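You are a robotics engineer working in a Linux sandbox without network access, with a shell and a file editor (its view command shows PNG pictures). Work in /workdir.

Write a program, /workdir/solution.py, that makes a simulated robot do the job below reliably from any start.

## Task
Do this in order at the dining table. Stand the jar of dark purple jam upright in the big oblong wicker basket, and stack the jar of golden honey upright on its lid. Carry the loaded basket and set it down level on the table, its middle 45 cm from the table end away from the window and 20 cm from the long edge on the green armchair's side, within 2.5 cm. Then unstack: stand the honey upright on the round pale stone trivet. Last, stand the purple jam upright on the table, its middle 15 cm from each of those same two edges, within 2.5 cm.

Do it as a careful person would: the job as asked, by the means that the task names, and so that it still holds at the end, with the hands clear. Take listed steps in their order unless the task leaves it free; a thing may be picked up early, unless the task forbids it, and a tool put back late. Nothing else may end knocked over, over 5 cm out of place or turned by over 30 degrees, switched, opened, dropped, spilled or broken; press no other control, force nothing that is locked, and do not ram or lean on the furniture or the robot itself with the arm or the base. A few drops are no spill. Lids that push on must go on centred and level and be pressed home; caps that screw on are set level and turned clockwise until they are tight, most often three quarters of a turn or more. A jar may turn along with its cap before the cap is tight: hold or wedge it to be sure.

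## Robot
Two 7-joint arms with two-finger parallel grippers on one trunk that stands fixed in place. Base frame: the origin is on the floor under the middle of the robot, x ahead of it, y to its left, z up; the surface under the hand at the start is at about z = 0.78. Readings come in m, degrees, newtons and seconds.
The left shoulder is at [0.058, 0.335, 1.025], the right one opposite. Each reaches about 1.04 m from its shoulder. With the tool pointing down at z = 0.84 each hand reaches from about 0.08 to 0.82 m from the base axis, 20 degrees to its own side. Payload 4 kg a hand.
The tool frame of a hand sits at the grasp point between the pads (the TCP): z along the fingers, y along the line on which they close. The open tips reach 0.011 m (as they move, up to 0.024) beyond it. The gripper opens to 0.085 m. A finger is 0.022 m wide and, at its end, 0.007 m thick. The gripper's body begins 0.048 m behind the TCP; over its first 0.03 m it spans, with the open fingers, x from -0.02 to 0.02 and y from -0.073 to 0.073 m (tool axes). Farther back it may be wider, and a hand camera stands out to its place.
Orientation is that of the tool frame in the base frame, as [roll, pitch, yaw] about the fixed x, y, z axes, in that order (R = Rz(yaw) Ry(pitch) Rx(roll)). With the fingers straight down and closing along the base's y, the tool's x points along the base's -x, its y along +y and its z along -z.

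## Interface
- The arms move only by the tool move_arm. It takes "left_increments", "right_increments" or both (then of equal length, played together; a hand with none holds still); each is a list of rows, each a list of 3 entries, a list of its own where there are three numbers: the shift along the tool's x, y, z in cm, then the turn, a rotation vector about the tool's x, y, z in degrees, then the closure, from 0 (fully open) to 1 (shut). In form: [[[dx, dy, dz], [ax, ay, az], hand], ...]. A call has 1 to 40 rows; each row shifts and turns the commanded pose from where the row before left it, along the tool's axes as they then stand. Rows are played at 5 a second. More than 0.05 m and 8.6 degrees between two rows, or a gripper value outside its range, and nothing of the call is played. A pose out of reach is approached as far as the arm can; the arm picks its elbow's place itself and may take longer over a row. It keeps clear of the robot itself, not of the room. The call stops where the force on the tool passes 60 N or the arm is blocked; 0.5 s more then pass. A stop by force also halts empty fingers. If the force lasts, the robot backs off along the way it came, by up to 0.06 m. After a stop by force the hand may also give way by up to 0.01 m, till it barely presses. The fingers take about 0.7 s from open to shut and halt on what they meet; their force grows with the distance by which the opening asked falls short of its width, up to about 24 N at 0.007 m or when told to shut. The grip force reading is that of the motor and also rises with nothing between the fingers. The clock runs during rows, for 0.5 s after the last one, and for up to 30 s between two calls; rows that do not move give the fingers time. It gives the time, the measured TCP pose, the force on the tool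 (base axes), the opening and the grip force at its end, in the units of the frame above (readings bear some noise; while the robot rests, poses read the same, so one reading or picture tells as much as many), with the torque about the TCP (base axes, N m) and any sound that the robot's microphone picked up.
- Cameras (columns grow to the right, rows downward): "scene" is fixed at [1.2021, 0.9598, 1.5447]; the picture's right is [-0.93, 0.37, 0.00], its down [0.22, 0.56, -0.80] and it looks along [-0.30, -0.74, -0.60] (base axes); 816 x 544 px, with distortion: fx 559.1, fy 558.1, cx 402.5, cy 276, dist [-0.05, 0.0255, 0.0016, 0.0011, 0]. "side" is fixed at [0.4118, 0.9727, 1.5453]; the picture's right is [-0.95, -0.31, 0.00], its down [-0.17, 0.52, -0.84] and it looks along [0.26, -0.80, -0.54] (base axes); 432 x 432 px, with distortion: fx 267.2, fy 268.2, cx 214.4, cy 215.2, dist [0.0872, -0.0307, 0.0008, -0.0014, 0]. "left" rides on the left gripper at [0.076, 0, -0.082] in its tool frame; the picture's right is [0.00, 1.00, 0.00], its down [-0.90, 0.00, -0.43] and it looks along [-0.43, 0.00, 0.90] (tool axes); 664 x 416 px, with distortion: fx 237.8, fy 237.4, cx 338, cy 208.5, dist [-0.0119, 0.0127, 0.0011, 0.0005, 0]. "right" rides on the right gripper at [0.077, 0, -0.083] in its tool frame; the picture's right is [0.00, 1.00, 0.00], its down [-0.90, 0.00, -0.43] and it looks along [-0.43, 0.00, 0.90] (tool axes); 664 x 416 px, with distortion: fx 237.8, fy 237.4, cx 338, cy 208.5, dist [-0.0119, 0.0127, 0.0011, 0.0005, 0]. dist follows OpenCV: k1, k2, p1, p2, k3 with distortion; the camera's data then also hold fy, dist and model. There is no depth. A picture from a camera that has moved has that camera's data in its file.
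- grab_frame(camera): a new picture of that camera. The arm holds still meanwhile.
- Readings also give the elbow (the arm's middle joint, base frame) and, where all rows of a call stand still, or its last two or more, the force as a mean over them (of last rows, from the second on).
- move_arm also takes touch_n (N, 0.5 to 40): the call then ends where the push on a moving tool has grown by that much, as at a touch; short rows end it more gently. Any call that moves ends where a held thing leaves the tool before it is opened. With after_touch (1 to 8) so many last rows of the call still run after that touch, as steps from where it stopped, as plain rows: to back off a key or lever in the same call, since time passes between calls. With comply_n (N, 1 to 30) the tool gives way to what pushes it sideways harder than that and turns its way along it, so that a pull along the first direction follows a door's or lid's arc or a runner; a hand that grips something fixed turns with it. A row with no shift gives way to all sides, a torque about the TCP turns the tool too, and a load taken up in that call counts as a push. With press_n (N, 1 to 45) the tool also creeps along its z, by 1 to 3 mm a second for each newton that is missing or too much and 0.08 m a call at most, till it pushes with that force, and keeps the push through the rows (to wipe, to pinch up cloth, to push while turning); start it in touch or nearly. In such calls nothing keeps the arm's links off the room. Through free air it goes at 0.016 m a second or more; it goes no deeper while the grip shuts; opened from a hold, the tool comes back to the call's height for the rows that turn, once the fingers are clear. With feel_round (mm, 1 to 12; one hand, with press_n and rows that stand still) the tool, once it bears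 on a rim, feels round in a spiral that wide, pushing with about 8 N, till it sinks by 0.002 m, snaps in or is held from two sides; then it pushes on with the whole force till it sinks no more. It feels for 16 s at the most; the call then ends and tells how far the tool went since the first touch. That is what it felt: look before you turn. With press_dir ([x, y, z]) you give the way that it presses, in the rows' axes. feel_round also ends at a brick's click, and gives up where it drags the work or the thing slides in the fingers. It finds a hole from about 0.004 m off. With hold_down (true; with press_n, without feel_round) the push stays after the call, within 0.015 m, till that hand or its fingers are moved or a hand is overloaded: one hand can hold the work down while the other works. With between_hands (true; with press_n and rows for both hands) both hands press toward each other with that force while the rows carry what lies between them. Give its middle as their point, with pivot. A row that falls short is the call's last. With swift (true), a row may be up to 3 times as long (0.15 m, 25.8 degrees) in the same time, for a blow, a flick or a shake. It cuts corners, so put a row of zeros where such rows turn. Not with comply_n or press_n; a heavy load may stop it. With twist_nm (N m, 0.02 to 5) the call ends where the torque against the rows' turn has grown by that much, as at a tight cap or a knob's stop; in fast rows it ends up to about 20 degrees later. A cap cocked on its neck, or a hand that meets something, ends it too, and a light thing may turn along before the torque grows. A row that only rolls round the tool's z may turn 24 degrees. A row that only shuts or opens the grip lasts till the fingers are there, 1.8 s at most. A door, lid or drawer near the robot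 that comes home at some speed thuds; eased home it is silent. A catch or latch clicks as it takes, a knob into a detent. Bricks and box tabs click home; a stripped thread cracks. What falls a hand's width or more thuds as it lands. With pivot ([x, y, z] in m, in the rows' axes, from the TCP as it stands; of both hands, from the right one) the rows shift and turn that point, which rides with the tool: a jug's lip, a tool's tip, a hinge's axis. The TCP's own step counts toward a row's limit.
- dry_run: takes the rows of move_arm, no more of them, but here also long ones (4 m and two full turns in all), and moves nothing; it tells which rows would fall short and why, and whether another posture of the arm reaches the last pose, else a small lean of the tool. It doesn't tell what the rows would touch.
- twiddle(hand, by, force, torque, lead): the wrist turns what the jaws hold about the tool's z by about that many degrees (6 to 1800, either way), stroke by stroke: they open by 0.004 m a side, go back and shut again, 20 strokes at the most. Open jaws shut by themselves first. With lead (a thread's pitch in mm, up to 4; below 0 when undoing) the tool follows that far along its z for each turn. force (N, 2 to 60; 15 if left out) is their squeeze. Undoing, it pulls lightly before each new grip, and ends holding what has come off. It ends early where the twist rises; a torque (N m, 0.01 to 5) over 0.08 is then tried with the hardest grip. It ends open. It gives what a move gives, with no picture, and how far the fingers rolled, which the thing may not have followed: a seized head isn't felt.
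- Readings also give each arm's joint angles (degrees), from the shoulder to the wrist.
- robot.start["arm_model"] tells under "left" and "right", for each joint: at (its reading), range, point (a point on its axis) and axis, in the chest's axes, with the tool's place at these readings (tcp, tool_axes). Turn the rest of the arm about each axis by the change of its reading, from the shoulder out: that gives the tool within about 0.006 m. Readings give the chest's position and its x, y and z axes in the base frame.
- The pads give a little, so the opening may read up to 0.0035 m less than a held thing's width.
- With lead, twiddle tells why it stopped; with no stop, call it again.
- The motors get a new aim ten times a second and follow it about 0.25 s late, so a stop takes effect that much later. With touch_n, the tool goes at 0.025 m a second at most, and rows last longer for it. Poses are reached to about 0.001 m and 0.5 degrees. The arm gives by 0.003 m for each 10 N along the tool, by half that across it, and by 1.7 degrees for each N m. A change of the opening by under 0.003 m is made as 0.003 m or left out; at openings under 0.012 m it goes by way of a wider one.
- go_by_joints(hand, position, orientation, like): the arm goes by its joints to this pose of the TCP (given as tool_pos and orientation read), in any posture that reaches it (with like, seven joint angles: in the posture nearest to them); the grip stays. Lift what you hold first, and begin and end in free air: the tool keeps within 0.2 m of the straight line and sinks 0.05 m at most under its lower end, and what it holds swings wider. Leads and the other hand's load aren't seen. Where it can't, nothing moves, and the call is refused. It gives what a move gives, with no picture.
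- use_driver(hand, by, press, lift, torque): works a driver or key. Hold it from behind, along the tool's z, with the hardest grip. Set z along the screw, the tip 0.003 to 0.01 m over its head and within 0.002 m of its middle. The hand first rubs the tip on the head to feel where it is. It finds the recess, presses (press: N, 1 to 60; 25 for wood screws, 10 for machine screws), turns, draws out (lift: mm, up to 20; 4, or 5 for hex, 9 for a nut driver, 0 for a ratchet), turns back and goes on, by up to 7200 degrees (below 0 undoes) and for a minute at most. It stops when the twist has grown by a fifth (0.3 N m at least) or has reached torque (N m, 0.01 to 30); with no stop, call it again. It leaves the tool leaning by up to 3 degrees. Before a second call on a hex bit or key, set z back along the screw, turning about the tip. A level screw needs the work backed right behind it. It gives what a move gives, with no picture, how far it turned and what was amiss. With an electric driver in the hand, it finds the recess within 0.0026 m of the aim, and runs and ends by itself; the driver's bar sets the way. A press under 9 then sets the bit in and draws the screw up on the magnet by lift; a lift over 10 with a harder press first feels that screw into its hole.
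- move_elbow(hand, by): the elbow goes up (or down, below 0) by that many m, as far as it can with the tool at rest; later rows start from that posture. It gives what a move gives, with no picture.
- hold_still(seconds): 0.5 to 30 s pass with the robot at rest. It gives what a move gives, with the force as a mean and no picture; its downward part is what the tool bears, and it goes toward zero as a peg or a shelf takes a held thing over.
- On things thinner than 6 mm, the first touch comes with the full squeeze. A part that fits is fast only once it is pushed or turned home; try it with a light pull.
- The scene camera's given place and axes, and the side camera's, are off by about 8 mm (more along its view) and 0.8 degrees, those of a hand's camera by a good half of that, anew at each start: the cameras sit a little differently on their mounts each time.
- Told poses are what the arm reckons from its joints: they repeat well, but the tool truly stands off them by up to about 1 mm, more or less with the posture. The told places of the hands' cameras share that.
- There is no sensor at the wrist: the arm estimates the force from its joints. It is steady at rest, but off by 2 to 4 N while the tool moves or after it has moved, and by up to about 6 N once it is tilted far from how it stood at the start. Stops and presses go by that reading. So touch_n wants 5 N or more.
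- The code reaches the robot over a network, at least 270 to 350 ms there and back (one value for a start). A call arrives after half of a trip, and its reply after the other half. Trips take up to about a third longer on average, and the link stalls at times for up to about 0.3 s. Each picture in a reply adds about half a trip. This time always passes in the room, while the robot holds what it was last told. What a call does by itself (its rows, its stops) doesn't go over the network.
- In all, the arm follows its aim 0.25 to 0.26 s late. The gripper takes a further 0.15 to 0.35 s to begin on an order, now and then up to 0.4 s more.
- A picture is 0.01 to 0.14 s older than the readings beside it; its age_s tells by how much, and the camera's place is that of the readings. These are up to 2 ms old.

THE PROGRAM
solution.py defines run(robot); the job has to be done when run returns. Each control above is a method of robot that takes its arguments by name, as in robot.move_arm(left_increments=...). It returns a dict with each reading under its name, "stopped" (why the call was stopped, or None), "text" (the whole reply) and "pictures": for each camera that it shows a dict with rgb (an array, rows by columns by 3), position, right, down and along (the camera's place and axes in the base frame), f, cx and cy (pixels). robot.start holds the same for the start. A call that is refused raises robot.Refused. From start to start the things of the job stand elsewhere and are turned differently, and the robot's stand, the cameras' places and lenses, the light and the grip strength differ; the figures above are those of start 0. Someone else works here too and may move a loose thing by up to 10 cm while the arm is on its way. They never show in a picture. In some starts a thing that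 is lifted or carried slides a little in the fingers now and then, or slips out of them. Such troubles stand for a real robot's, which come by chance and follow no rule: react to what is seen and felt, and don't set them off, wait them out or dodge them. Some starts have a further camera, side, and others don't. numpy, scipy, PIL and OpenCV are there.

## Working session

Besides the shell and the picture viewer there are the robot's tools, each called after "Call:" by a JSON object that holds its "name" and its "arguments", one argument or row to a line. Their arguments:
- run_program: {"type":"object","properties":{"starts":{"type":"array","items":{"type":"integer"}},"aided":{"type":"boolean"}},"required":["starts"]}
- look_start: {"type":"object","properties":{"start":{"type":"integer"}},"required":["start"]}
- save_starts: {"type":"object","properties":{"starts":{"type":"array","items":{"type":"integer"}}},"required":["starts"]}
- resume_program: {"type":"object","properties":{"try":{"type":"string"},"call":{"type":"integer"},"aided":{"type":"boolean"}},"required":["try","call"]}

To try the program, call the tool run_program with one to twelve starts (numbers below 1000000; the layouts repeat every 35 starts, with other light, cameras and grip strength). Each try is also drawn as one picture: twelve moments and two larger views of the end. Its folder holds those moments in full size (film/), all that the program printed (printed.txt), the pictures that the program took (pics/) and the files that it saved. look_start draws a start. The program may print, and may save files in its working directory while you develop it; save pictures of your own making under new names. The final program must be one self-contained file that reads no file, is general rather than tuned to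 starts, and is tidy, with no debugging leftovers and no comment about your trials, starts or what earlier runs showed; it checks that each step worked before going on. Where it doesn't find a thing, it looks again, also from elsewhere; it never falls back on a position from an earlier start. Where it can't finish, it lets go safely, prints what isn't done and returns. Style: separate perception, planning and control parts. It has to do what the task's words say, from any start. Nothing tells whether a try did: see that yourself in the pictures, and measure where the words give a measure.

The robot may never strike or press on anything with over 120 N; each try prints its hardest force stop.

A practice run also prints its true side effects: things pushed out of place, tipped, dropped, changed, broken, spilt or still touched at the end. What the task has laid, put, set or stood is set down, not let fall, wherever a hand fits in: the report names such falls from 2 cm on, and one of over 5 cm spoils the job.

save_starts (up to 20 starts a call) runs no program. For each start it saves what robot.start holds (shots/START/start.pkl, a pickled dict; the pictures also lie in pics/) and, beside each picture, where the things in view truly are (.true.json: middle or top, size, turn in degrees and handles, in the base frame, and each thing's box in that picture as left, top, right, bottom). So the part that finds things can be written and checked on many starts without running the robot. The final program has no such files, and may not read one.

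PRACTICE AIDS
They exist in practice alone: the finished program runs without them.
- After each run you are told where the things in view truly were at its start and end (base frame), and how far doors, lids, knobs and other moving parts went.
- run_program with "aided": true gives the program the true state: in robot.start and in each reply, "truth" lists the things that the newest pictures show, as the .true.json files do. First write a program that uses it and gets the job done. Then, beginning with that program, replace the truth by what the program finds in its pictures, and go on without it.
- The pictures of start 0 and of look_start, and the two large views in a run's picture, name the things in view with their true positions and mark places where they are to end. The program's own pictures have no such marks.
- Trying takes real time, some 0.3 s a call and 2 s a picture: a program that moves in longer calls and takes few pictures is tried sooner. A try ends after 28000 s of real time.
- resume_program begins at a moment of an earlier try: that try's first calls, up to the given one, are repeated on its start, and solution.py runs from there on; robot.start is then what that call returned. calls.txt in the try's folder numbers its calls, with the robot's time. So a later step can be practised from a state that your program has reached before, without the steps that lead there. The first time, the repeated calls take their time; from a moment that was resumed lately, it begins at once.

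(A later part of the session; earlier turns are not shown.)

```bash
cd /workdir; cat src/a_head.py src/b_see.py
```

```text
"""Stack two jars in a wicker basket, carry the basket, and unstack the jars.

The file has four parts: shared geometry, perception (hand cameras), planning
(reach and clearance) and control (arm motion and the steps of the job).
Lengths are in metres and angles in degrees, in the robot's base frame.
"""
from copy import copy
from dataclasses import dataclass, field, replace
from functools import cached_property
from itertools import combinations

import cv2
import numpy as np
from scipy import ndimage
from scipy.optimize import least_squares, minimize
from scipy.spatial.transform import Rotation

# ----------------------------------------------------------------------------
# The things, the job's measures, and shared geometry
# ----------------------------------------------------------------------------

HANDS = ("left", "right")
JARS = ("jam", "honey")
UP = np.array([0.0, 0.0, 1.0])

OPEN_GAP = 0.085
CAMERA_ON_TOOL = np.array([0.076, 0.0, -0.082])

TABLE_Z = 0.78
JAR_HEIGHT, JAR_RADIUS = 0.094, 0.035
TRIVET_HEIGHT, TRIVET_RADIUS = 0.019, 0.09
BASKET_HEIGHT, BASKET_FLOOR, BASKET_WALL = 0.13, 0.008, 0.012
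BASKET_RIM = np.array([0.18, 0.125])     # half length and half width, outside
BASKET_FOOT = np.array([0.165, 0.11])
BASKET_CORNER = 0.025
RIM_Z = TABLE_Z + BASKET_HEIGHT
JAR_MASS, LOADED_BASKET_MASS = 0.55, 1.74        # kg

BASKET_SPOT = (0.45, 0.20)               # from the table's end and its long edge
JAM_SPOT = (0.15, 0.15)


class Setback(Exception):
    """A step did not go as planned; the scene has to be looked at afresh."""


def heading(angle):
    """Horizontal unit vector(s) at this angle from the base's x axis."""
    angle = np.radians(angle)
    return np.stack([np.cos(angle), np.sin(angle)], axis=-1)


def turned(xy, angle):
    """Horizontal vector(s) turned anticlockwise."""
    xy, (cos, sin) = np.asarray(xy), np.moveaxis(heading(angle), -1, 0)
    return np.stack([cos * xy[..., 0] - sin * xy[..., 1],
                     sin * xy[..., 0] + cos * xy[..., 1]], axis=-1)


def bearing(xy):
    xy = np.asarray(xy)
    return np.degrees(np.arctan2(xy[..., 1], xy[..., 0]))


def wrapped(angle, period=360.0):
    return (angle + period / 2) % period - period / 2


def length(vectors):
    return np.linalg.norm(vectors, axis=-1)


def at_height(xy, z):
    xy = np.asarray(xy, float)
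    return np.concatenate([xy, np.broadcast_to(z, xy.shape[:-1])[..., None]], axis=-1)


def outside_oblong(xy, half, corner=BASKET_CORNER):
    """Signed distance from an oblong with round corners, centred on the origin."""
    over = np.abs(xy) - (half - corner)
    return length(np.maximum(over, 0)) + np.minimum(over.max(axis=-1), 0) - corner


def make_pose(point, azimuth, lean, roll=0.0):
    """Tool pose(s) as [x, y, z, azimuth, lean, roll].

    With no lean and no roll the fingers point down and the camera is on the
    side of the azimuth. A lean swings the fingertips toward the azimuth; a roll
    then tips the whole hand sideways, about that horizontal direction.
    """
    return np.stack(np.broadcast_arrays(*np.moveaxis(np.asarray(point, float), -1, 0),
                                        azimuth, lean, roll), axis=-1)


def tool_axes(pose):
    """Rotation matrix (columns: the tool's x, y, z) of pose(s)."""
    angles = pose[..., [3, 5, 4]].reshape(-1, 3) * [1, 1, -1]
    matrices = Rotation.from_euler("ZXY", angles, degrees=True).as_matrix() * [1, -1, -1]
    return matrices.reshape(pose.shape[:-1] + (3, 3))


def shifted(pose, shift):
    pose = np.array(pose, float)
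    pose[..., :3] += shift
    return pose


def backed(pose, distance):
    """The pose drawn back along the fingers."""
    return shifted(pose, -distance * tool_axes(pose)[..., 2])


def raised(pose, z):
    """The pose lifted straight up to at least this height."""
    pose = np.array(pose, float)
    pose[..., 2] = np.maximum(pose[..., 2], z)
    return pose


@dataclass(frozen=True)
class Placement:
    """A frame on the table top: the basket's middle or the table's corner."""
    xy: np.ndarray
    yaw: float

    def to_base(self, local):
        return self.xy + turned(local, self.yaw)

    def to_local(self, xy):
        return turned(np.asarray(xy) - self.xy, -self.yaw)


@dataclass
class World:
    """Where the things are believed to be. Jars are given by their foot's middle."""
    table: Placement = None
    basket: Placement = None
    trivet: np.ndarray = None
    jars: dict = field(default_factory=dict)

    def spot(self, from_edges):
        """The point at these distances from the table's end and its long edge."""
        return self.table.to_base([from_edges[0], -from_edges[1]])

    def seat(self, support):
        """Where a jar's foot goes on the named support."""
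        if support == "basket":
            return at_height(self.basket.xy, TABLE_Z + BASKET_FLOOR)
        if support == "trivet":
            return at_height(self.trivet, TABLE_Z + TRIVET_HEIGHT)
        if support == "table":
            return at_height(self.spot(JAM_SPOT), TABLE_Z)
        return self.jars[support] + JAR_HEIGHT * UP

    def in_basket(self, point):
        return outside_oblong(self.basket.to_local(point[:2]), BASKET_FOOT) < 0

    def ground(self, point):
        """The point dropped onto the basket's floor, the trivet or the table."""
        if self.in_basket(point):
            return at_height(point[:2], TABLE_Z + BASKET_FLOOR)
        return at_height(point[:2], TABLE_Z + TRIVET_HEIGHT * (length(point[:2] - self.trivet) < TRIVET_RADIUS))

    def to_wall(self, points):
        """Signed distance of the points from the basket's wall."""
        share = np.clip((points[..., 2:] - TABLE_Z) / BASKET_HEIGHT, 0, 1)
        half = BASKET_FOOT + share * (BASKET_RIM - BASKET_FOOT) - BASKET_WALL / 2
        aside = outside_oblong(self.basket.to_local(points[..., :2]), half)
        above = np.maximum(points[..., 2] - RIM_Z + BASKET_WALL / 2, 0)
        return np.hypot(aside, above) - BASKET_WALL / 2

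    def to_jars(self, points):
        """Signed distance of the points from the nearest jar."""
        nearest = np.full(points.shape[:-1], np.inf)
        for foot in self.jars.values():
            aside = length(points[..., :2] - foot[:2]) - JAR_RADIUS
            above = np.abs(points[..., 2] - foot[2] - JAR_HEIGHT / 2) - JAR_HEIGHT / 2
            outside = np.hypot(np.maximum(aside, 0), np.maximum(above, 0))
            nearest = np.minimum(nearest, outside + np.minimum(np.maximum(aside, above), 0))
        return nearest

    def hides(self, points, eye):
        """Which of the points lie behind a jar or the basket's wall, seen from the eye."""
        way = eye - points
        span = length(way)[..., None]
        steps = np.arange(0.012, 0.3, 0.012).reshape((-1,) + (1,) * points.ndim)
        sight = points + way * np.minimum(steps / span, 1)
        distance = self.to_jars(sight) if self.basket is None else np.minimum(self.to_jars(sight), self.to_wall(sight))
        return distance.min(axis=0) < 0.003

    def without(self, thing):
        return replace(self, basket=None if thing == "basket" else self.basket,
                       jars={jar: foot for jar, foot in self.jars.items() if jar != thing})

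    def with_basket_at(self, place):
        """The world after the basket has been moved with all that stands in it."""
        jars = {jar: at_height(place.to_base(self.basket.to_local(foot[:2])), foot[2])
                if self.in_basket(foot) else foot for jar, foot in self.jars.items()}
        return replace(self, basket=place, jars=jars)


# ----------------------------------------------------------------------------
# Perception: pictures and their geometry
# ----------------------------------------------------------------------------

CAMERA_AXES_ON_TOOL = np.array([[0.0, 1.0, 0.0], [-0.902, 0.0, -0.431], [-0.431, 0.0, 0.902]])
TABLE_AREA = ((0.05, -0.65), (1.25, 0.6))
FRAME_Z = TABLE_Z - 0.015    # the table's frame steps down to its outer edge
SIGHT = 0.85             # pictures are too coarse beyond this distance


def ramp(values, zero, one):
    return np.clip((values - zero) / (one - zero), 0, 1)


class Grid:
    """A square-celled map of a horizontal plane; rows run along x, columns along y."""

    def __init__(self, low, high, cell):
        self.low, self.cell = np.array(low, float), cell
        axes = [np.arange(start, stop, cell) for start, stop in zip(low, high)]
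        self.xy = np.stack(np.meshgrid(*axes, indexing="ij"), axis=-1)

    def place(self, row_and_column):
        return self.low + self.cell * np.asarray(row_and_column)


@dataclass(eq=False)
class Camera:
    """What is learnt about a hand's camera: how it sits, and how it renders white."""
    mount: np.ndarray = field(default_factory=lambda: np.zeros(6))
    white: np.ndarray = field(default_factory=lambda: np.array([0.06, 0.0]))


class View:
    """A hand camera's picture, with the camera's pose corrected for its mount."""

    def __init__(self, picture, camera, gap):
        self.camera = camera
        self.told_position = np.array(picture["position"], float)
        self.told_axes = Rotation.from_matrix([picture[axis] for axis in ("right", "down", "along")]).as_matrix()
        self.focal = np.array([picture["f"], picture.get("fy", picture["f"])])
        self.centre = np.array([picture["cx"], picture["cy"]])
        self.distortion = np.array(picture.get("dist", np.zeros(5)), float)
        self.rgb = np.asarray(picture["rgb"], np.float32)
        logs = np.log(cv2.GaussianBlur(self.rgb, (0, 0), 0.8) + 4)
        self.hue = logs[..., :2] - logs[..., 1:]         # red over green, and green over blue
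        self.clear = np.ones(self.rgb.shape[:2], np.float32)
        self.obstacles = None
        self.mask_gripper(gap)

    def past(self, world):
        """The same view, trusted only where the world's basket and jars are not in the way."""
        view = copy(self)
        view.colours, view.obstacles = self.colours, world
        return view

    def pose(self, mount=None):
        """The camera's place and its axes (rows); a mount is a turn and a shift in those axes."""
        mount = self.camera.mount if mount is None else mount
        return (self.told_position + mount[3:] @ self.told_axes,
                Rotation.from_rotvec(mount[:3]).as_matrix() @ self.told_axes)

    @property
    def position(self):
        return self.pose()[0]

    def rays(self, points):
        """Points of the base frame in the camera's frame."""
        position, axes = self.pose()
        return (points - position) @ axes.T

    def read(self, image, points):
        """The image's values where the points appear, and how far each can be trusted (0 to 1)."""
        rays = self.rays(points)
        flat = np.clip(rays[..., :2] / np.maximum(rays[..., 2:], 1e-6), -3, 3)
        k1, k2, p1, p2, k3 = self.distortion
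        square = np.sum(flat ** 2, axis=-1, keepdims=True)
        stretch = 1 + square * (k1 + square * (k2 + square * k3)) + 2 * (flat @ [p2, p1])[..., None]
        pixels = (flat * stretch + square * [p2, p1]) * self.focal + self.centre
        values, clear = (ndimage.map_coordinates(layer, [pixels[..., 1], pixels[..., 0]], order=1)
                         for layer in (image, self.clear))
        clear *= (square[..., 0] < 4) & (rays[..., 2] > 0.01) & (length(rays) < SIGHT)
        if self.obstacles:
            clear[clear > 0] *= ~self.obstacles.hides(points[clear > 0], self.position)
        return values, clear

    def mask_gripper(self, gap):
        inner, tip = gap / 2, 0.011 + 0.013 * (1 - (gap / OPEN_GAP) ** 2)
        finger = [(0.012, inner, tip), (0.012, inner + 0.008, tip),
                  (0.012, inner, tip - 0.04), (0.012, inner + 0.022, tip - 0.04)]
        link = [(0.015, inner, tip - 0.042), (0.015, inner + 0.022, tip - 0.042),
                (0.02, inner - 0.018, -0.065), (0.02, 0.073, -0.06)]
        palm = [(0.03, 0.0, -0.058), (0.03, 0.016, -0.058), (0.03, 0.0, -0.07), (0.03, 0.03, -0.07)]
        for part in (finger, link, palm):
            for side in (-1, 1):
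                corners = np.concatenate([np.array(part) * [face, side, 1] for face in (-1, 1)])
                rays = (corners - CAMERA_ON_TOOL) @ CAMERA_AXES_ON_TOOL.T
                pixels = rays[:, :2] / np.maximum(rays[:, 2:], 0.01) * self.focal + self.centre
                outline = cv2.convexHull(np.round(pixels).astype(np.int32))
                cv2.fillConvexPoly(self.clear, outline, 0)
                cv2.polylines(self.clear, [outline], True, 0, 12)

    @cached_property
    def colours(self):
        """For each material, how much each pixel looks like it (0 to 1)."""
        red, yellow = np.moveaxis(self.hue - self.camera.white, -1, 0)
        bright = cv2.GaussianBlur(self.rgb[..., 0], (0, 0), 1.0)
        return {
            "gold": ramp(yellow - 2.4 * red, 0.08, 0.25) * ramp(yellow, 0.2, 0.4) * ramp(red, -0.12, -0.04),
            "wicker": (ramp(red, 0.05, 0.12) * ramp(yellow, 0.1, 0.2) * ramp(yellow, 0.62, 0.5)
                       * ramp(yellow - red, -0.02, 0.05) * ramp(bright, 190, 150)),
            "stone": (ramp(np.hypot(red - 0.02, yellow - 0.07), 0.2, 0.1) * ramp(yellow - red, -0.06, 0.0)
                      * ramp(bright, 30, 55)),
            "red wood": ramp(red - yellow, 0.12, 0.36) * ramp(bright, 25, 55),
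        }


# ----------------------------------------------------------------------------
# Perception: calibrating the cameras on the table cloth
# ----------------------------------------------------------------------------

def local_contrast(image, clear):
    """The image as an 8-bit pattern, free of its brightness and shading."""
    def blurred(values):
        return ndimage.gaussian_filter(values * clear, 8) / (ndimage.gaussian_filter(clear, 8) + 1e-6)

    detail = (image - blurred(image)) * clear
    return np.clip(128 + 50 * detail / np.sqrt(blurred(detail ** 2) + 25), 0, 255).astype(np.uint8)


def cloth_matches(views):
    """For pairs of views, the camera-frame rays that show the same spots of the table top."""
    def track(one, other, spots):
        return cv2.calcOpticalFlowPyrLK(one, other, spots, None, winSize=(21, 21), maxLevel=2)

    grid, maps, matches = Grid(*TABLE_AREA, 0.002), [], []
    for view in views:
        grey, clear = view.read(view.rgb.mean(axis=2), at_height(grid.xy, TABLE_Z))
        maps.append((view, local_contrast(grey, clear), ndimage.minimum_filter(clear, 21) > 0.9))
    for (first, one, one_clear), (second, other, other_clear) in combinations(maps, 2):
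        spots = cv2.goodFeaturesToTrack(one, 120, 0.05, 12, mask=np.uint8(one_clear & other_clear), blockSize=7)
        if spots is not None:
            found, _, misfit = track(one, other, spots)
            good = (length(track(other, one, found)[0] - spots) < 0.5) & (misfit < 22) & (length(found - spots) < 12)
            matches.append([(view, view.rays(at_height(grid.place(cells[good][:, ::-1]), TABLE_Z)))
< truncated lines 347-352 >
...he table top."""
    spread = np.tile([0.008] * 3 + [0.005] * 3, len(cameras))

    def on_table(view, rays, mounts):
        position, axes = view.pose(mounts.reshape(-1, 6)[cameras.index(view.camera)])
        rays = rays @ axes
        return position[:2] + rays[:, :2] * (TABLE_Z - position[2]) / rays[:, 2:]

    def disagreement(mounts):
        gaps = [(on_table(*one, mounts) - on_table(*other, mounts)).ravel() / 0.001 for one, other in matches]
        return np.concatenate(gaps + [mounts / spread])

    for _ in range(2):
        matches = cloth_matches(views)
        fit = least_squares(disagreement, np.concatenate([camera.mount for camera in cameras]),
                            x_scale=spread, loss="cauchy")
        for camera, mount in zip(cameras, fit.x.reshape(-1, 6)):
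            camera.mount = mount


def calibrate_white(views, camera):
    """Take the camera's colour cast from the bright, nearly colourless parts of its pictures."""
    hues = [view.hue[(length(view.hue - 0.05) < 0.16) & (view.rgb.max(axis=2) < 245) & (view.clear > 0)
                     & (view.rgb[..., 1] > np.percentile(view.rgb[..., 1], 85))]
            for view in views if view.camera is camera]
    if sum(map(len, hues)) > 500:
        camera.white = np.median(np.concatenate(hues), axis=0)


def calibrate(views, cameras):
    calibrate_mounts(views, cameras)
    for camera in cameras:
        calibrate_white(views, camera)


# ----------------------------------------------------------------------------
# Perception: finding the things
# ----------------------------------------------------------------------------

@dataclass
class Sighting:
    """A shape at a place: the middle of its top, its yaw, and the evidence for it."""
    top: np.ndarray
    yaw: float
    contrast: float      # mean contrast along the part of the outline that is in sight
    seen: float          # that part, in whole outlines, summed over the views
    firmness: float      # the contrast that pins it down in its least certain direction

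    @property
    def sure(self):
        return self.contrast > 0.42 and self.firmness > 0.12


class Shape:
    """An upright body of one material, whose outline is an oblong with round corners."""

    def __init__(self, material, half, corner, height, band, taper=0.0):
        self.material, self.half, self.corner = material, np.array(half), corner
        self.height, self.band, self.taper = height, band, taper
        self.round = bool(np.all(self.half == corner))
        normals = heading(np.arange(0.5, 361.0))
        points = np.sign(normals) * (self.half - corner) + corner * normals
        run = np.concatenate([[0], np.cumsum(length(np.diff(points, axis=0)))])
        steps = np.linspace(0, run[-1], 64 if self.round else 160, endpoint=False)
        self.points, self.normals = (np.stack([np.interp(steps, run, column) for column in values.T], axis=-1)
                                     for values in (points, normals))

    def edge_contrast(self, view, top, yaw, band):
        """Along the silhouette: how much more like the material it is inside than outside, and the trust."""
        points, normals = top[:2] + turned(self.points, yaw), turned(self.normals, yaw)
        camera = view.position
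        facing = (np.sum((camera[:2] - points) * normals, axis=-1) * self.height
                  > (camera[2] - top[2]) * self.taper)
        offsets = band * np.array([-1.0, -0.5, 0.5, 1.0])[:, None] - self.taper * facing
        values, clear = view.read(view.colours[self.material],
                                  at_height(points + offsets[..., None] * normals, top[2] - self.height * facing))
        return values[:2].mean(axis=0) - values[2:].mean(axis=0), clear.min(axis=0)

    def match(self, views, top, yaw, band):
        """How well the pictures bear out the shape at this place."""
        contrast, clear = np.moveaxis([self.edge_contrast(view, top, yaw, band) for view in views], 1, 0)
        support = np.sum(contrast * clear, axis=0) / len(self.points)
        seen = clear.sum() / len(self.points)
        firmness = 2 * np.linalg.eigvalsh(self.normals.T @ (support[:, None] * self.normals))[0]
        return Sighting(top, yaw, support.sum() / (seen + 0.05), seen, firmness)

    def candidates(self, views, area, z, count):
        """The places (middle of the top, yaw) in the area that look most like the shape."""
        cell = self.half.min() / 12
        reach = length(self.half) + 4 * self.band
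        grid = Grid(np.array(area[0]) - reach, np.array(area[1]) + reach, cell)
        values, clear = np.moveaxis([view.read(view.colours[self.material], at_height(grid.xy, z)) for view in views], 1, 0)
        likeness = (np.sum((2 * values - 1) * clear, axis=0) / (clear.sum(axis=0) + 0.5)).astype(np.float32)
        cells = int(reach / cell)
        offsets = cell * (np.moveaxis(np.indices((2 * cells + 1,) * 2), 0, -1) - cells)
        yaws, scores = np.arange(0.0, 1.0 if self.round else 180.0, 5.0), []
        for yaw in yaws:
            distance = outside_oblong(turned(offsets, -yaw), self.half, self.corner)
            inside, around = distance < 0, (distance > 0) & (distance < 4 * self.band)
            scores.append(cv2.filter2D(likeness, -1, inside / inside.sum() - 0.5 * around / around.sum()))
        best = np.max(scores, axis=0)[cells:-cells, cells:-cells]
        peaks = np.argwhere(best == ndimage.maximum_filter(best, 13))
        peaks = peaks[np.argsort(-best[tuple(peaks.T)])[:count]] + cells
        return [(at_height(grid.place(peak), z), yaws[np.argmax(scores, axis=0)[tuple(peak)]]) for peak in peaks]

    def fit(self, views, top, yaw=0.0, free_height=False):
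        """The nearby place at which the outline matches the pictures best."""
        free = np.diag([1, 1, free_height, (not self.round) * 57.3 / length(self.half)])
        free = free[free.any(axis=1)]
        place = np.append(top, yaw)
        for band in self.band * np.array([3.0, 1.0]):
            def misfit(steps):
                trial = place + band * steps @ free
                return 0.003 * steps @ steps - self.match(views, trial[:3], trial[3], band).contrast

            simplex = np.vstack([np.zeros(len(free)), np.eye(len(free))]) - 0.25
            steps = minimize(misfit, simplex[0], method="Nelder-Mead",
                             options={"initial_simplex": simplex, "xatol": 0.02, "fatol": 1e-3}).x
            place = place + band * steps @ free
        return self.match(views, place[:3], place[3], self.band)

    def search(self, views, area, z, count=3, free_height=False):
        """The distinct, sure sightings of the shape in the area, the clearest first."""
        fits = [self.fit(views, *candidate, free_height) for candidate in self.candidates(views, area, z, count)]
        found = []
        for fit in sorted(fits, key=lambda fit: -fit.contrast):
            if fit.sure and abs(fit.top[2] - z) < 0.025 and all(length(fit.top - other.top) > self.corner for other in found):
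                found.append(fit)
        return found


LID = Shape("gold", (0.03, 0.03), 0.03, 0.005, 0.003)
TRIVET = Shape("stone", (TRIVET_RADIUS,) * 2, TRIVET_RADIUS, 0.003, 0.005)
BASKET = Shape("wicker", BASKET_RIM - 0.002, 0.033, BASKET_HEIGHT - 0.012, 0.005, taper=0.015)
LID_OVER_FOOT = (JAR_HEIGHT - 0.002) * UP        # these outlines lie just under the rounded tops
TRIVET_EDGE_Z = TABLE_Z + TRIVET_HEIGHT - 0.004
BASKET_EDGE_Z = RIM_Z - 0.003


def find_table(views):
    """The table's corner between its near end and its left edge, from its red wooden frame."""
    grid, yaws = Grid(*TABLE_AREA, 0.002), np.arange(-12.0, 12.1, 0.25)
    points = at_height(grid.xy, FRAME_Z)
    readings = [view.read(view.colours["red wood"], points) for view in views]
    edges = []
    for outward, along, across in ((180.0, np.linspace(-0.2, 0.2, 60), np.arange(-0.45, -0.07, 0.001)),
                                   (90.0, np.linspace(-0.8, -0.3, 60), np.arange(0.05, 0.58, 0.001))):
        weights = [clear * np.exp(-((view.position[:2] - grid.xy) @ heading(outward) / 0.12) ** 2)
                   for view, (_, clear) in zip(views, readings)]
        wood = sum(weight * values for weight, (values, _) in zip(weights, readings)) / (sum(weights) + 1e-3)
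        lines = turned(np.stack(np.meshgrid(across, along), axis=-1), outward + yaws[:, None, None])
        profiles = ndimage.map_coordinates(wood, np.moveaxis((lines - grid.low) / grid.cell, -1, 0), order=1).mean(axis=1)
        steps = -ndimage.gaussian_filter1d(profiles, 3, order=1) * 3 * np.sqrt(2 * np.pi)
        edges.append((steps.max(axis=1), across[steps.argmax(axis=1)]))
    (end_step, end), (side_step, side) = edges
    best = np.argmax(end_step + side_step)
    if min(end_step[best], side_step[best]) < 0.15:
        raise Setback("the table's edges are not in sight")
    return Placement(turned([-end[best], side[best]], yaws[best]), yaws[best])


def clearest(sightings, name):
    if not sightings:
        raise Setback(f"the {name} is not in sight")
    return sightings[0]


def glow(views, world, jar):
    """How much more red than blue a jar's contents look from the side: high for honey."""
    foot, samples = world.jars[jar], []
    for view in views:
        to_camera = view.position - foot
        if length(to_camera[:2]) > 0.42 * to_camera[2]:
            angles, heights = np.meshgrid(np.linspace(-40, 40, 15), np.linspace(0.035, 0.07, 12))
            glass = foot + at_height(JAR_RADIUS * heading(bearing(to_camera) + angles), heights)
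            values, clear = view.past(world.without(jar)).read(np.sum(view.hue - view.camera.white, axis=2), glass)
            samples.extend(values[clear > 0.99])
    return np.median(samples) if len(samples) > 60 else np.nan


def name_jars(views, world, feet, earlier):
    """Tell two jars apart: by where they stood earlier or, failing that, by their contents."""
    one, other = (replace(world, jars=dict(zip(JARS, order))) for order in (feet, feet[::-1]))
    if earlier:
        strays = [sum(min(length(naming.jars[jar] - earlier.jars[jar]), 0.12) for jar in JARS) for naming in (one, other)]
        if abs(strays[0] - strays[1]) > 0.08:
            return one if strays[0] < strays[1] else other
    lead = glow(views, one, "honey") - glow(views, one, "jam")
    if not abs(lead) > 0.15:
        raise Setback("the jam cannot be told from the honey")
    return one if lead > 0 else other


def find_all(views, earlier):
    """The whole scene, from views taken high over the table; earlier is what was known, or None."""
    table = earlier.table if earlier else find_table(views)
    area = (table.xy + [0.03, -0.8], table.xy + [0.95, 0.0])
    basket = clearest(BASKET.search(views, area, BASKET_EDGE_Z), "basket")
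    bare = World(table, Placement(basket.top[:2], wrapped(basket.yaw, 180)))
    past_basket = [view.past(bare) for view in views]

    def feet_at(z):
        lids = LID.search(past_basket, area, z + LID_OVER_FOOT[2], 4, free_height=True)
        return [lid.top - LID_OVER_FOOT for lid in lids]

    def grounded(foot, jars_on_top):
        """The foot fitted anew, now that the height of what it stands on is known."""
        to_lid = LID_OVER_FOOT + jars_on_top * JAR_HEIGHT * UP
        return LID.fit(past_basket, world.ground(foot) + to_lid).top - to_lid

    feet = feet_at(TABLE_Z + BASKET_FLOOR)
    stacked = len(feet) < 2
    if stacked:
        upper = clearest(feet_at(TABLE_Z + BASKET_FLOOR + JAR_HEIGHT), "second jar")
        world = replace(bare, jars={"jam": upper - JAR_HEIGHT * UP, "honey": upper})
    else:
        world = name_jars(views, bare, feet[:2], earlier)
    world.trivet = clearest(TRIVET.search([view.past(world) for view in views], area, TRIVET_EDGE_Z), "trivet").top[:2]
    world.jars["jam"] = grounded(world.jars["jam"], stacked)
    world.jars["honey"] = world.seat("jam") if stacked else grounded(world.jars["honey"], 0)
    return world


def around(point, reach=0.13):
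    return point[:2] - reach, point[:2] + reach


def refind_lid(views, others, top, name):
    """The lid nearest to where it was that is not another jar's."""
    lids = [lid.top for lid in LID.search(views, around(top), top[2]) if others.to_jars(lid.top) > 0.02]
    return clearest(sorted(lids, key=lambda lid: length(lid - top)), name)


def refind_outline(shape, views, top, yaw, name):
    """A big thing's place; a close view shows only part of it, so only clear evidence moves it."""
    known = shape.match(views, top, yaw, 2 * shape.band)
    for found in shape.search(views, around(top), top[2]):
        turn = wrapped(found.yaw - yaw, 180)
        moved = length(found.top - top) > 0.008 or abs(turn) > 3
        if moved and shape.match(views, found.top, found.yaw, 2 * shape.band).contrast > known.contrast + 0.05:
            return Placement(found.top[:2], yaw + turn)
    if known.seen > 0.2 and known.contrast < 0.25:
        raise Setback(f"the {name} is not where it was")
    return Placement(top[:2], yaw)


def refind(views, world, thing):
    """The world with one thing's place brought up to date from close views; it may have been slid some way."""
    others = world.without(thing)
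    views = [view.past(others) for view in views]
    if thing in JARS:
        lid = refind_lid(views, others, world.jars[thing] + LID_OVER_FOOT, thing)
        return replace(world, jars={**world.jars, thing: lid - LID_OVER_FOOT})
    if thing == "basket":
        top = at_height(world.basket.xy, BASKET_EDGE_Z)
        return world.with_basket_at(refind_outline(BASKET, views, top, world.basket.yaw, thing))
    if thing == "trivet":
        return replace(world, trivet=refind_outline(TRIVET, views, at_height(world.trivet, TRIVET_EDGE_Z), 0.0, thing).xy)
    return world


def jar_sag(view, foot, otherwise):
    """How far the jar in the hand has slid down from where its foot should be, if its lid shows that."""
    top = foot + LID_OVER_FOOT
    fits = [LID.fit([view], top - drop * UP, free_height=True) for drop in np.arange(0.0, 0.05, 0.012)]
    lid = max(fits, key=lambda fit: fit.contrast)
    return max(top[2] - lid.top[2], 0.0) if lid.contrast > 0.6 else otherwise


def floor_weave(view, basket, lift=0.0):
    """A map of the basket's woven floor, made from the view as if the basket were lifted this far."""
    grid = Grid(BASKET_WALL - BASKET_FOOT, BASKET_FOOT - BASKET_WALL, 0.0012)
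    points = at_height(basket.to_base(grid.xy), TABLE_Z + BASKET_FLOOR + lift)
    grey, clear = view.read(view.rgb.mean(axis=2), points)
    return (local_contrast(grey, clear) - np.float32(128)) * clear


def basket_lift(view, basket, weave):
    """How far the held basket hangs over the table: the lift at which its weave has its true size."""
    lifts = np.arange(0.0, 0.06, 0.003)
    scores = [cv2.matchTemplate(np.pad(floor_weave(view, basket, lift), 15), weave, cv2.TM_CCORR_NORMED).max()
              for lift in lifts]
    return lifts[np.argmax(scores)]
```

```bash
cd /workdir; cat src/c_plan.py
```

```text
# ----------------------------------------------------------------------------
# Planning: reach and clearance
# ----------------------------------------------------------------------------

TRAVEL_Z = 1.08          # an empty hand swings over everything at this height
STAND_OFF = 0.085        # a hand takes its last look from this far behind a grip
JAR_GRIP = JAR_HEIGHT - 0.024            # height of the grip over a jar's foot
JAR_TRAVEL_Z = RIM_Z + 0.03 + JAR_GRIP   # a held jar passes over the basket's rim
RIM_GRIP_Z = RIM_Z - 0.02
RIM_GRIP_HALF = BASKET_RIM - 0.008       # the wall's middle at the height of the grip
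RIM_GRIP_GAP = 0.05
WALL_FLARE = 6.0
CARRY_LIFT = 0.04
TRIVET_BERTH = 0.018     # the carried basket keeps this far from the trivet
BASKET_LEEWAY = 0.016    # the basket may be set this far off its spot to leave the trivet free
TRIVET_LEEWAY = 0.046    # the honey may stand this far off the trivet's middle to spare the arm
PARKS = {"left": make_pose([0.40, 0.58, 1.18], -60.0, 35.0),
         "right": make_pose([0.40, -0.58, 1.18], 60.0, 35.0)}


def penalty(margin, comfortable):
    """0 for a comfortable margin, rising to 1 as it is used up, then infinite."""
    return np.where(margin < 0, np.inf, np.clip(1 - margin / comfortable, 0, 1) ** 2)


def hand_spheres(gap):
    """Spheres (x, y, z, radius in the tool frame) that cover a hand; fingers first."""
    fingers = [(0, side * (gap / 2 + 0.005), z, 0.011)
               for side in (-1, 1) for z in (0.004, -0.014, -0.032)]
    links = [sphere for side in (-1, 1) for sphere in (
        (0, side * (gap / 2 + 0.011), -0.06, 0.02), (0, side * 0.03, -0.085, 0.026),
        (0.06, side * 0.025, -0.16, 0.028))]
    body = [(0, 0, -0.068, 0.02), (0, 0, -0.11, 0.04), (-0.04, 0, -0.115, 0.027),
            (0.082, 0, -0.095, 0.026), (0, 0, -0.16, 0.042), (0, 0, -0.21, 0.045),
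            (0, 0, -0.26, 0.048), (0, 0, -0.31, 0.05)]
    return np.array(fingers + links + body)


FINGER_SPHERES = 6


def placed_spheres(poses, spheres):
    """Centres of tool-frame spheres in the base frame, one set for each pose."""
    return poses[..., None, :3] + spheres[:, :3] @ np.swapaxes(tool_axes(poses), -1, -2)


def hand_clearance(poses, world, gap, on_rim=False):
    """Least distance from the hand to the things; a hand on the rim may touch it."""
    spheres = hand_spheres(gap)
    points = placed_spheres(poses, spheres)
    wall = world.to_wall(points)
    if on_rim:
        wall[..., :FINGER_SPHERES] = np.inf
        wall += 0.01
    distances = [wall, world.to_jars(points), points[..., 2] - TABLE_Z + 0.01]
    return (np.min(distances, axis=0) - spheres[:, 3]).min(axis=-1)


class ArmModel:
    """An arm as shoulder, raised elbow and wrist: enough to judge reach, load and room."""

    MASSES = (2.03, 1.98, 1.06)      # kg, lumped at the elbow, the wrist and the tool
    SHOULDER_HOLDS = 3.6             # kg m

    def __init__(self, start, hand):
        model = start["arm_model"][hand]
        to_base = lambda point: np.array(start["chest position"]) + np.array(point)
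        self.shoulder, elbow, wrist = (to_base(model["point"][joint]) for joint in (1, 3, 5))
        self.upper_arm = length(elbow - self.shoulder)
        self.forearm = length(wrist - elbow)
        self.wrist_to_tool = length(to_base(model["tcp"]) - wrist)
        self.elbow_side = UP + [0, 0.2 * np.sign(self.shoulder[1]), 0]
        self.turn_sense = np.sign(model["axis"][0][2])
        self.missed = []             # poses that the real arm turned out not to reach

    def bearing_to(self, point):
        return bearing(np.asarray(point)[..., :2] - self.shoulder[:2])

    def unwound(self, azimuth, point):
        """The azimuth as the wrist's last joint can take it at this point."""
        return self.bearing_to(point) + wrapped(azimuth - self.bearing_to(point))

    def elbow_and_wrist(self, poses):
        wrist = backed(poses, self.wrist_to_tool)[..., :3]
        span = length(wrist - self.shoulder)[..., None]
        along = (wrist - self.shoulder) / span
        out = self.elbow_side - (along @ self.elbow_side)[..., None] * along
        run = (self.upper_arm ** 2 - self.forearm ** 2 + span ** 2) / (2 * span)
        rise = np.sqrt(np.maximum(self.upper_arm ** 2 - run ** 2, 0))
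        return self.shoulder + run * along + rise * out / length(out)[..., None], wrist

    def posture(self, pose):
        """Rough joint angles for the pose with the elbow up and no joint wound round."""
        elbow, wrist = self.elbow_and_wrist(pose)
        toward = self.bearing_to(wrist)
        slope = lambda link: np.degrees(np.arctan2(link[:2] @ heading(toward), link[2])) % 360
        upper_arm = wrapped(slope(elbow - self.shoulder))
        forearm, hand = slope(wrist - elbow), slope(pose[:3] - wrist)
        return [float(angle) for angle in (self.turn_sense * toward, upper_arm, 0, forearm - upper_arm, 0,
                                           hand - forearm, self.turn_sense * (pose[3] - toward))]

    def strain(self, poses, load):
        """How near the poses come to the arm's limits with this load (kg); infinite beyond them."""
        elbow, wrist = self.elbow_and_wrist(poses)
        span = length(wrist - self.shoulder)
        forearm = (wrist - elbow) / length(wrist - elbow)[..., None]
        bend = np.degrees(np.arccos(np.clip(np.sum(forearm * tool_axes(poses)[..., 2], axis=-1), -1, 1)))
        twist = np.abs(poses[..., 3] - self.bearing_to(wrist))
        masses = zip(np.add(self.MASSES, [0, 0, load]), (elbow, wrist, poses))
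        moment = length(sum(mass * (point[..., :2] - self.shoulder[:2]) for mass, point in masses))
        misses = sum(length((poses - miss) / [0.08, 0.08, 0.08, 25, 15, 15]) < 1 for miss in self.missed)
        return (penalty(self.upper_arm + self.forearm - 0.01 - span, 0.045) + penalty(span - 0.265, 0.07)
                + penalty(length(wrist[..., :2] - self.shoulder[:2]) - 0.12, 0.12)
                + penalty(111 - bend, 15) + 0.3 * penalty(bend, 30) + penalty(155 - twist, 50)
                + 4 * penalty(self.SHOULDER_HOLDS - moment, 0.25) + 3 * misses)

    def spheres(self, poses, gap):
        """Centres and radii of spheres that cover the hand and the forearm."""
        hand = hand_spheres(gap)
        elbow, wrist = self.elbow_and_wrist(poses)
        shares = np.linspace(0.15, 1, 6)[:, None]
        forearm = wrist[..., None, :] + shares * (elbow - wrist)[..., None, :]
        return (np.concatenate([placed_spheres(poses, hand), forearm], axis=-2),
                np.concatenate([hand[:, 3], np.full(len(shares), 0.055)]))


# ----------------------------------------------------------------------------
# Planning: grips, the carry, and the order of the steps
# ----------------------------------------------------------------------------

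STEPS = (("jam", "basket"), ("honey", "jam"), ("basket", "table"), ("honey", "trivet"), ("jam", "table"))
CARRY_STEP = STEPS.index(("basket", "table"))
SEAT_TOLERANCE = {"basket": 0.03, "jam": 0.012, "trivet": 0.06, "table": 0.015}
BASKET_TOLERANCE = 0.021


def over(grip):
    """The pose over a grip on a jar at which the jar clears the basket's rim."""
    return raised(shifted(grip, 0.02 * UP), JAR_TRAVEL_Z)


def peek_pose(place):
    """A pose from which the camera sees a jar's seat past the jar in the hand."""
    back = 0.03 + 0.0026 * np.maximum(place[..., 4:5], 0)
    return raised(shifted(place, at_height(-back * heading(place[..., 3]), 0.04)), JAR_TRAVEL_Z)


def room_to_trivet(basket, trivet):
    return outside_oblong(basket.to_local(trivet), BASKET_FOOT) - TRIVET_RADIUS


def off_trivet(basket, trivet, distance):
    """The basket's place(s) shifted straight away from the trivet."""
    local = basket.to_local(trivet)
    away = -np.sign(local) * np.maximum(np.abs(local) - BASKET_FOOT + BASKET_CORNER, 1e-6)
    return Placement(basket.to_base(away * (distance / length(away))[..., None]), basket.yaw)


def clear_of_trivet(basket, trivet, berth=TRIVET_BERTH):
    return off_trivet(basket, trivet, np.maximum(berth - room_to_trivet(basket, trivet), 0))


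def on_the_way(world, goal, share):
    """The basket's place(s) part of the way to goal; the way leads round the trivet, not over it."""
    start, share = world.basket, np.asarray(share)
    straight = Placement(start.xy + share[..., None] * (goal.xy - start.xy), start.yaw + share * (goal.yaw - start.yaw))
    berth = min(TRIVET_BERTH, room_to_trivet(start, world.trivet), room_to_trivet(goal, world.trivet))
    return clear_of_trivet(straight, world.trivet, berth)


@dataclass
class JarPlan:
    """How one hand moves a jar: its grip poses at the pick and at the seat."""
    cost: float
    jar: str
    hand: str
    pick: np.ndarray
    place: np.ndarray
    open_gap, held_gaps = OPEN_GAP, (0.058, 0.074)

    def grips(self, world):
        return {self.hand: make_pose(world.jars[self.jar] + JAR_GRIP * UP, *self.pick[3:])}

    def routes(self, world):
        pick = self.grips(world)[self.hand]
        return {self.hand: [pick, over(pick), peek_pose(self.place), over(self.place), self.place]}


@dataclass
class RimHold:
    """A hand's hold on the basket's wall, in the basket's own frame."""
    xy: np.ndarray
    azimuth: float
    lean: float
    roll: float

    def pose(self, basket, lift=0.0):
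        return make_pose(at_height(basket.to_base(self.xy), RIM_GRIP_Z + lift),
                         basket.yaw + self.azimuth, self.lean, self.roll)


@dataclass
class CarryPlan:
    """Where the basket goes, and each hand's hold on it."""
    cost: float
    goal: Placement
    holds: dict
    open_gap, held_gaps = RIM_GRIP_GAP, (0.003, 0.02)

    def grips(self, world):
        return {hand: hold.pose(world.basket) for hand, hold in self.holds.items()}

    def routes(self, world):
        way = on_the_way(world, self.goal, np.linspace(0, 1, 7))
        return {hand: [hold.pose(world.basket), *hold.pose(way, CARRY_LIFT), hold.pose(self.goal)]
                for hand, hold in self.holds.items()}


class Planner:
    """Chooses hands, grips and the basket's final turn by reach and clearance."""

    LEANS = np.arange(0.0, 66.0, 5.0)
    AZIMUTHS = np.concatenate([np.arange(-140.0, -30.0, 15.0), np.arange(-25.0, 26.0, 5.0), np.arange(35.0, 141.0, 15.0)])
    TRIVET_OFFSETS = np.vstack([np.zeros(2)] + [share * TRIVET_LEEWAY * heading(np.linspace(120, 240, count))
                                                for share, count in ((0.35, 3), (0.7, 5), (1.0, 7))])

    def __init__(self, start):
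        self.arms = {hand: ArmModel(start, hand) for hand in HANDS}

    def grip_costs(self, hand, world, grips, placing):
        """How hard it is for the arm to come to these grips on a jar, and to leave them."""
        arm = self.arms[hand]
        costs = arm.strain(grips, JAR_MASS)
        reached = np.isfinite(costs)
        if reached.any():
            grips = grips[reached]
            near = backed(grips, STAND_OFF)
            passed = [grips, near, raised(near, TRAVEL_Z), over(grips)] + [peek_pose(grips)] * placing
            touchy = [backed(grips, distance) for distance in np.linspace(0, STAND_OFF, 4)] + [(grips + over(grips)) / 2]
            clearance = hand_clearance(np.array(touchy), world, OPEN_GAP).min(axis=0)
            costs[reached] = arm.strain(np.array(passed), JAR_MASS).max(axis=0) + 2 * penalty(clearance - 0.002, 0.025)
        return costs

    def jar_grips(self, hand, world, foot, leans, placing, offsets=np.zeros((1, 2))):
        """For each lean, the best grip on a jar at foot (or at one of the offsets from it), and its cost."""
        toward = self.arms[hand].bearing_to(foot)
        points = foot + at_height(turned(offsets, toward), JAR_GRIP)
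        grips = make_pose(points[:, None], toward + self.AZIMUTHS, leans[:, None, None])
        costs = (self.grip_costs(hand, world, grips, placing) + 0.3 * (self.AZIMUTHS / 90) ** 2
                 + (length(offsets)[:, None] / TRIVET_LEEWAY) ** 2).reshape(len(leans), -1)
        return grips.reshape(len(leans), -1, 6)[np.arange(len(leans)), costs.argmin(axis=1)], costs.min(axis=1)

    def jar_places(self, hand, world, support, leans):
        """For each lean, the best grip pose that stands a jar on the support, and its cost."""
        offsets = self.TRIVET_OFFSETS if support == "trivet" else np.zeros((1, 2))
        return self.jar_grips(hand, world, world.seat(support), leans, True, offsets)

    def plan_jar(self, world, jar, support):
        """The easiest way to move the jar upright onto the support, or None."""
        others, plans = world.without(jar), []
        for hand in HANDS:
            picks, pick_cost = self.jar_grips(hand, others, world.jars[jar], self.LEANS, False)
            places, place_cost = self.jar_places(hand, others, support, self.LEANS)
            cost = pick_cost + place_cost + 0.2 * ((self.LEANS - 20) / 25) ** 2
            best = cost.argmin()
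            plans.append(JarPlan(cost[best], jar, hand, picks[best], places[best]))
        plan = min(plans, key=lambda plan: plan.cost)
        return plan if np.isfinite(plan.cost) else None

    def plan_place(self, world, plan, support):
        """The grip pose that stands a jar, held as planned, on the support as it now is; or None."""
        places, cost = self.jar_places(plan.hand, world.without(plan.jar), support, plan.pick[4:5])
        return places[0] if np.isfinite(cost[0]) else None

    def rim_holds(self, hand, world, goal, xy, outward):
        """The best few ways for a hand to hold the wall at xy all the way to goal."""
        arm = self.arms[hand]
        sides, leans = (grid.ravel() for grid in np.meshgrid([-1.0, 1.0], np.arange(-30.0, 41.0, 10.0)))
        halfway = on_the_way(world, goal, 0.5)
        azimuths = arm.unwound(halfway.yaw + outward + 90 * sides, halfway.to_base(xy)) - halfway.yaw
        holds = RimHold(xy, azimuths[:, None], leans[:, None], WALL_FLARE * sides[:, None])
        way = holds.pose(on_the_way(world, goal, np.linspace(0, 1, 5)), CARRY_LIFT)
        ends = shifted(way[:, [0, -1]], -CARRY_LIFT * UP)
        poses = np.concatenate([way, ends, raised(backed(ends, STAND_OFF), TRAVEL_Z)], axis=1)
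        clearance = hand_clearance(np.array([ends[:, 0], backed(ends[:, 0], STAND_OFF / 2)]),
                                   world, RIM_GRIP_GAP, on_rim=True).min(axis=0)
        cost = arm.strain(poses, LOADED_BASKET_MASS / 2).max(axis=1) + penalty(clearance - 0.004, 0.016) + 0.1 * ((leans - 10) / 30) ** 2
        return [(cost[k], RimHold(xy, azimuths[k], leans[k], WALL_FLARE * sides[k]), poses[k])
                for k in np.argsort(cost)[:4] if np.isfinite(cost[k])]

    def arms_apart(self, left_poses, right_poses, gap):
        left, left_radii = self.arms["left"].spheres(left_poses, gap)
        right, right_radii = self.arms["right"].spheres(right_poses, gap)
        return (length(left[..., :, None, :] - right[..., None, :, :]) - left_radii[:, None] - right_radii).min()

    def plan_carry_to(self, world, goal):
        """The best two-handed hold, at opposite points of the rim, or None."""
        stations = [(np.array([along, RIM_GRIP_HALF[1]]), 90.0) for along in np.linspace(-0.12, 0.12, 9)]
        stations += [(np.array([RIM_GRIP_HALF[0], across]), 0.0) for across in np.linspace(-0.06, 0.06, 3)]
        stations += [(-xy, outward + 180) for xy, outward in stations]
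        best = CarryPlan(np.inf, goal, {})
        for xy, outward in stations:
            if turned(xy, (world.basket.yaw + goal.yaw) / 2)[1] < 0.03:
                continue
            rights = self.rim_holds("right", world, goal, -xy, outward + 180)
            for left_cost, left, left_poses in self.rim_holds("left", world, goal, xy, outward):
                for right_cost, right, right_poses in rights:
                    cost = left_cost + right_cost
                    if cost < best.cost:
                        cost += 2 * penalty(self.arms_apart(left_poses, right_poses, RIM_GRIP_GAP) - 0.03, 0.06)
                    if cost < best.cost:
                        best = CarryPlan(float(cost), goal, {"left": left, "right": right})
        return best if best.holds else None

    def basket_goals(self, world):
        """Places at or near the spot that leave the trivet free, with their costs; cheapest first."""
        goals, shifts = [], np.linspace(0, BASKET_LEEWAY, 9)
        for turn in np.arange(-90.0, 91.0, 7.5):
            exact = Placement(world.spot(BASKET_SPOT), world.basket.yaw + turn)
            room = room_to_trivet(exact, world.trivet) + shifts
            costs = 2 * penalty(room - 0.003, 0.017) + 2 * (shifts / BASKET_LEEWAY) ** 2 + 0.6 * abs(turn) / 90
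            for choice in {costs.argmin(), max(costs.argmin(), 5)}:
                goals.append((costs[choice], off_trivet(exact, world.trivet, shifts[choice])))
        return sorted(goals, key=lambda entry: entry[0])

    def unstacking_cost(self, world):
        if not world.in_basket(world.jars["honey"]):
            return 0.0
        plan = self.plan_jar(world, "honey", "trivet")
        return plan.cost if plan else np.inf

    def plan_carry(self, world):
        """The easiest carry after which the honey can be stood on the trivet, or None."""
        best = CarryPlan(np.inf, world.basket, {})
        for cost, goal in self.basket_goals(world):
            if cost < best.cost:
                cost += self.unstacking_cost(world.with_basket_at(goal))
            carry = self.plan_carry_to(world, goal) if cost < best.cost else None
            if carry and cost + carry.cost < best.cost:
                best = replace(carry, cost=cost + carry.cost)
        return best if best.holds else None

    def next_step(self, world, carried):
        """The index of the first step that is still to do; stacking is over once the basket has been carried."""
        def stands(jar, support):
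            return length(world.jars[jar] - world.seat(support)) < SEAT_TOLERANCE[support]

        stacked = stands("honey", "jam") and world.in_basket(world.jars["jam"])
        on_spot = (length(world.basket.xy - world.spot(BASKET_SPOT)) < BASKET_TOLERANCE
                   and room_to_trivet(world.basket, world.trivet) > -0.006)
        done = [carried or stacked or stands("jam", "basket"), carried or stacked,
                on_spot and np.isfinite(self.unstacking_cost(world)), stands("honey", "trivet"), stands("jam", "table")]
        return (done + [False]).index(False)
```

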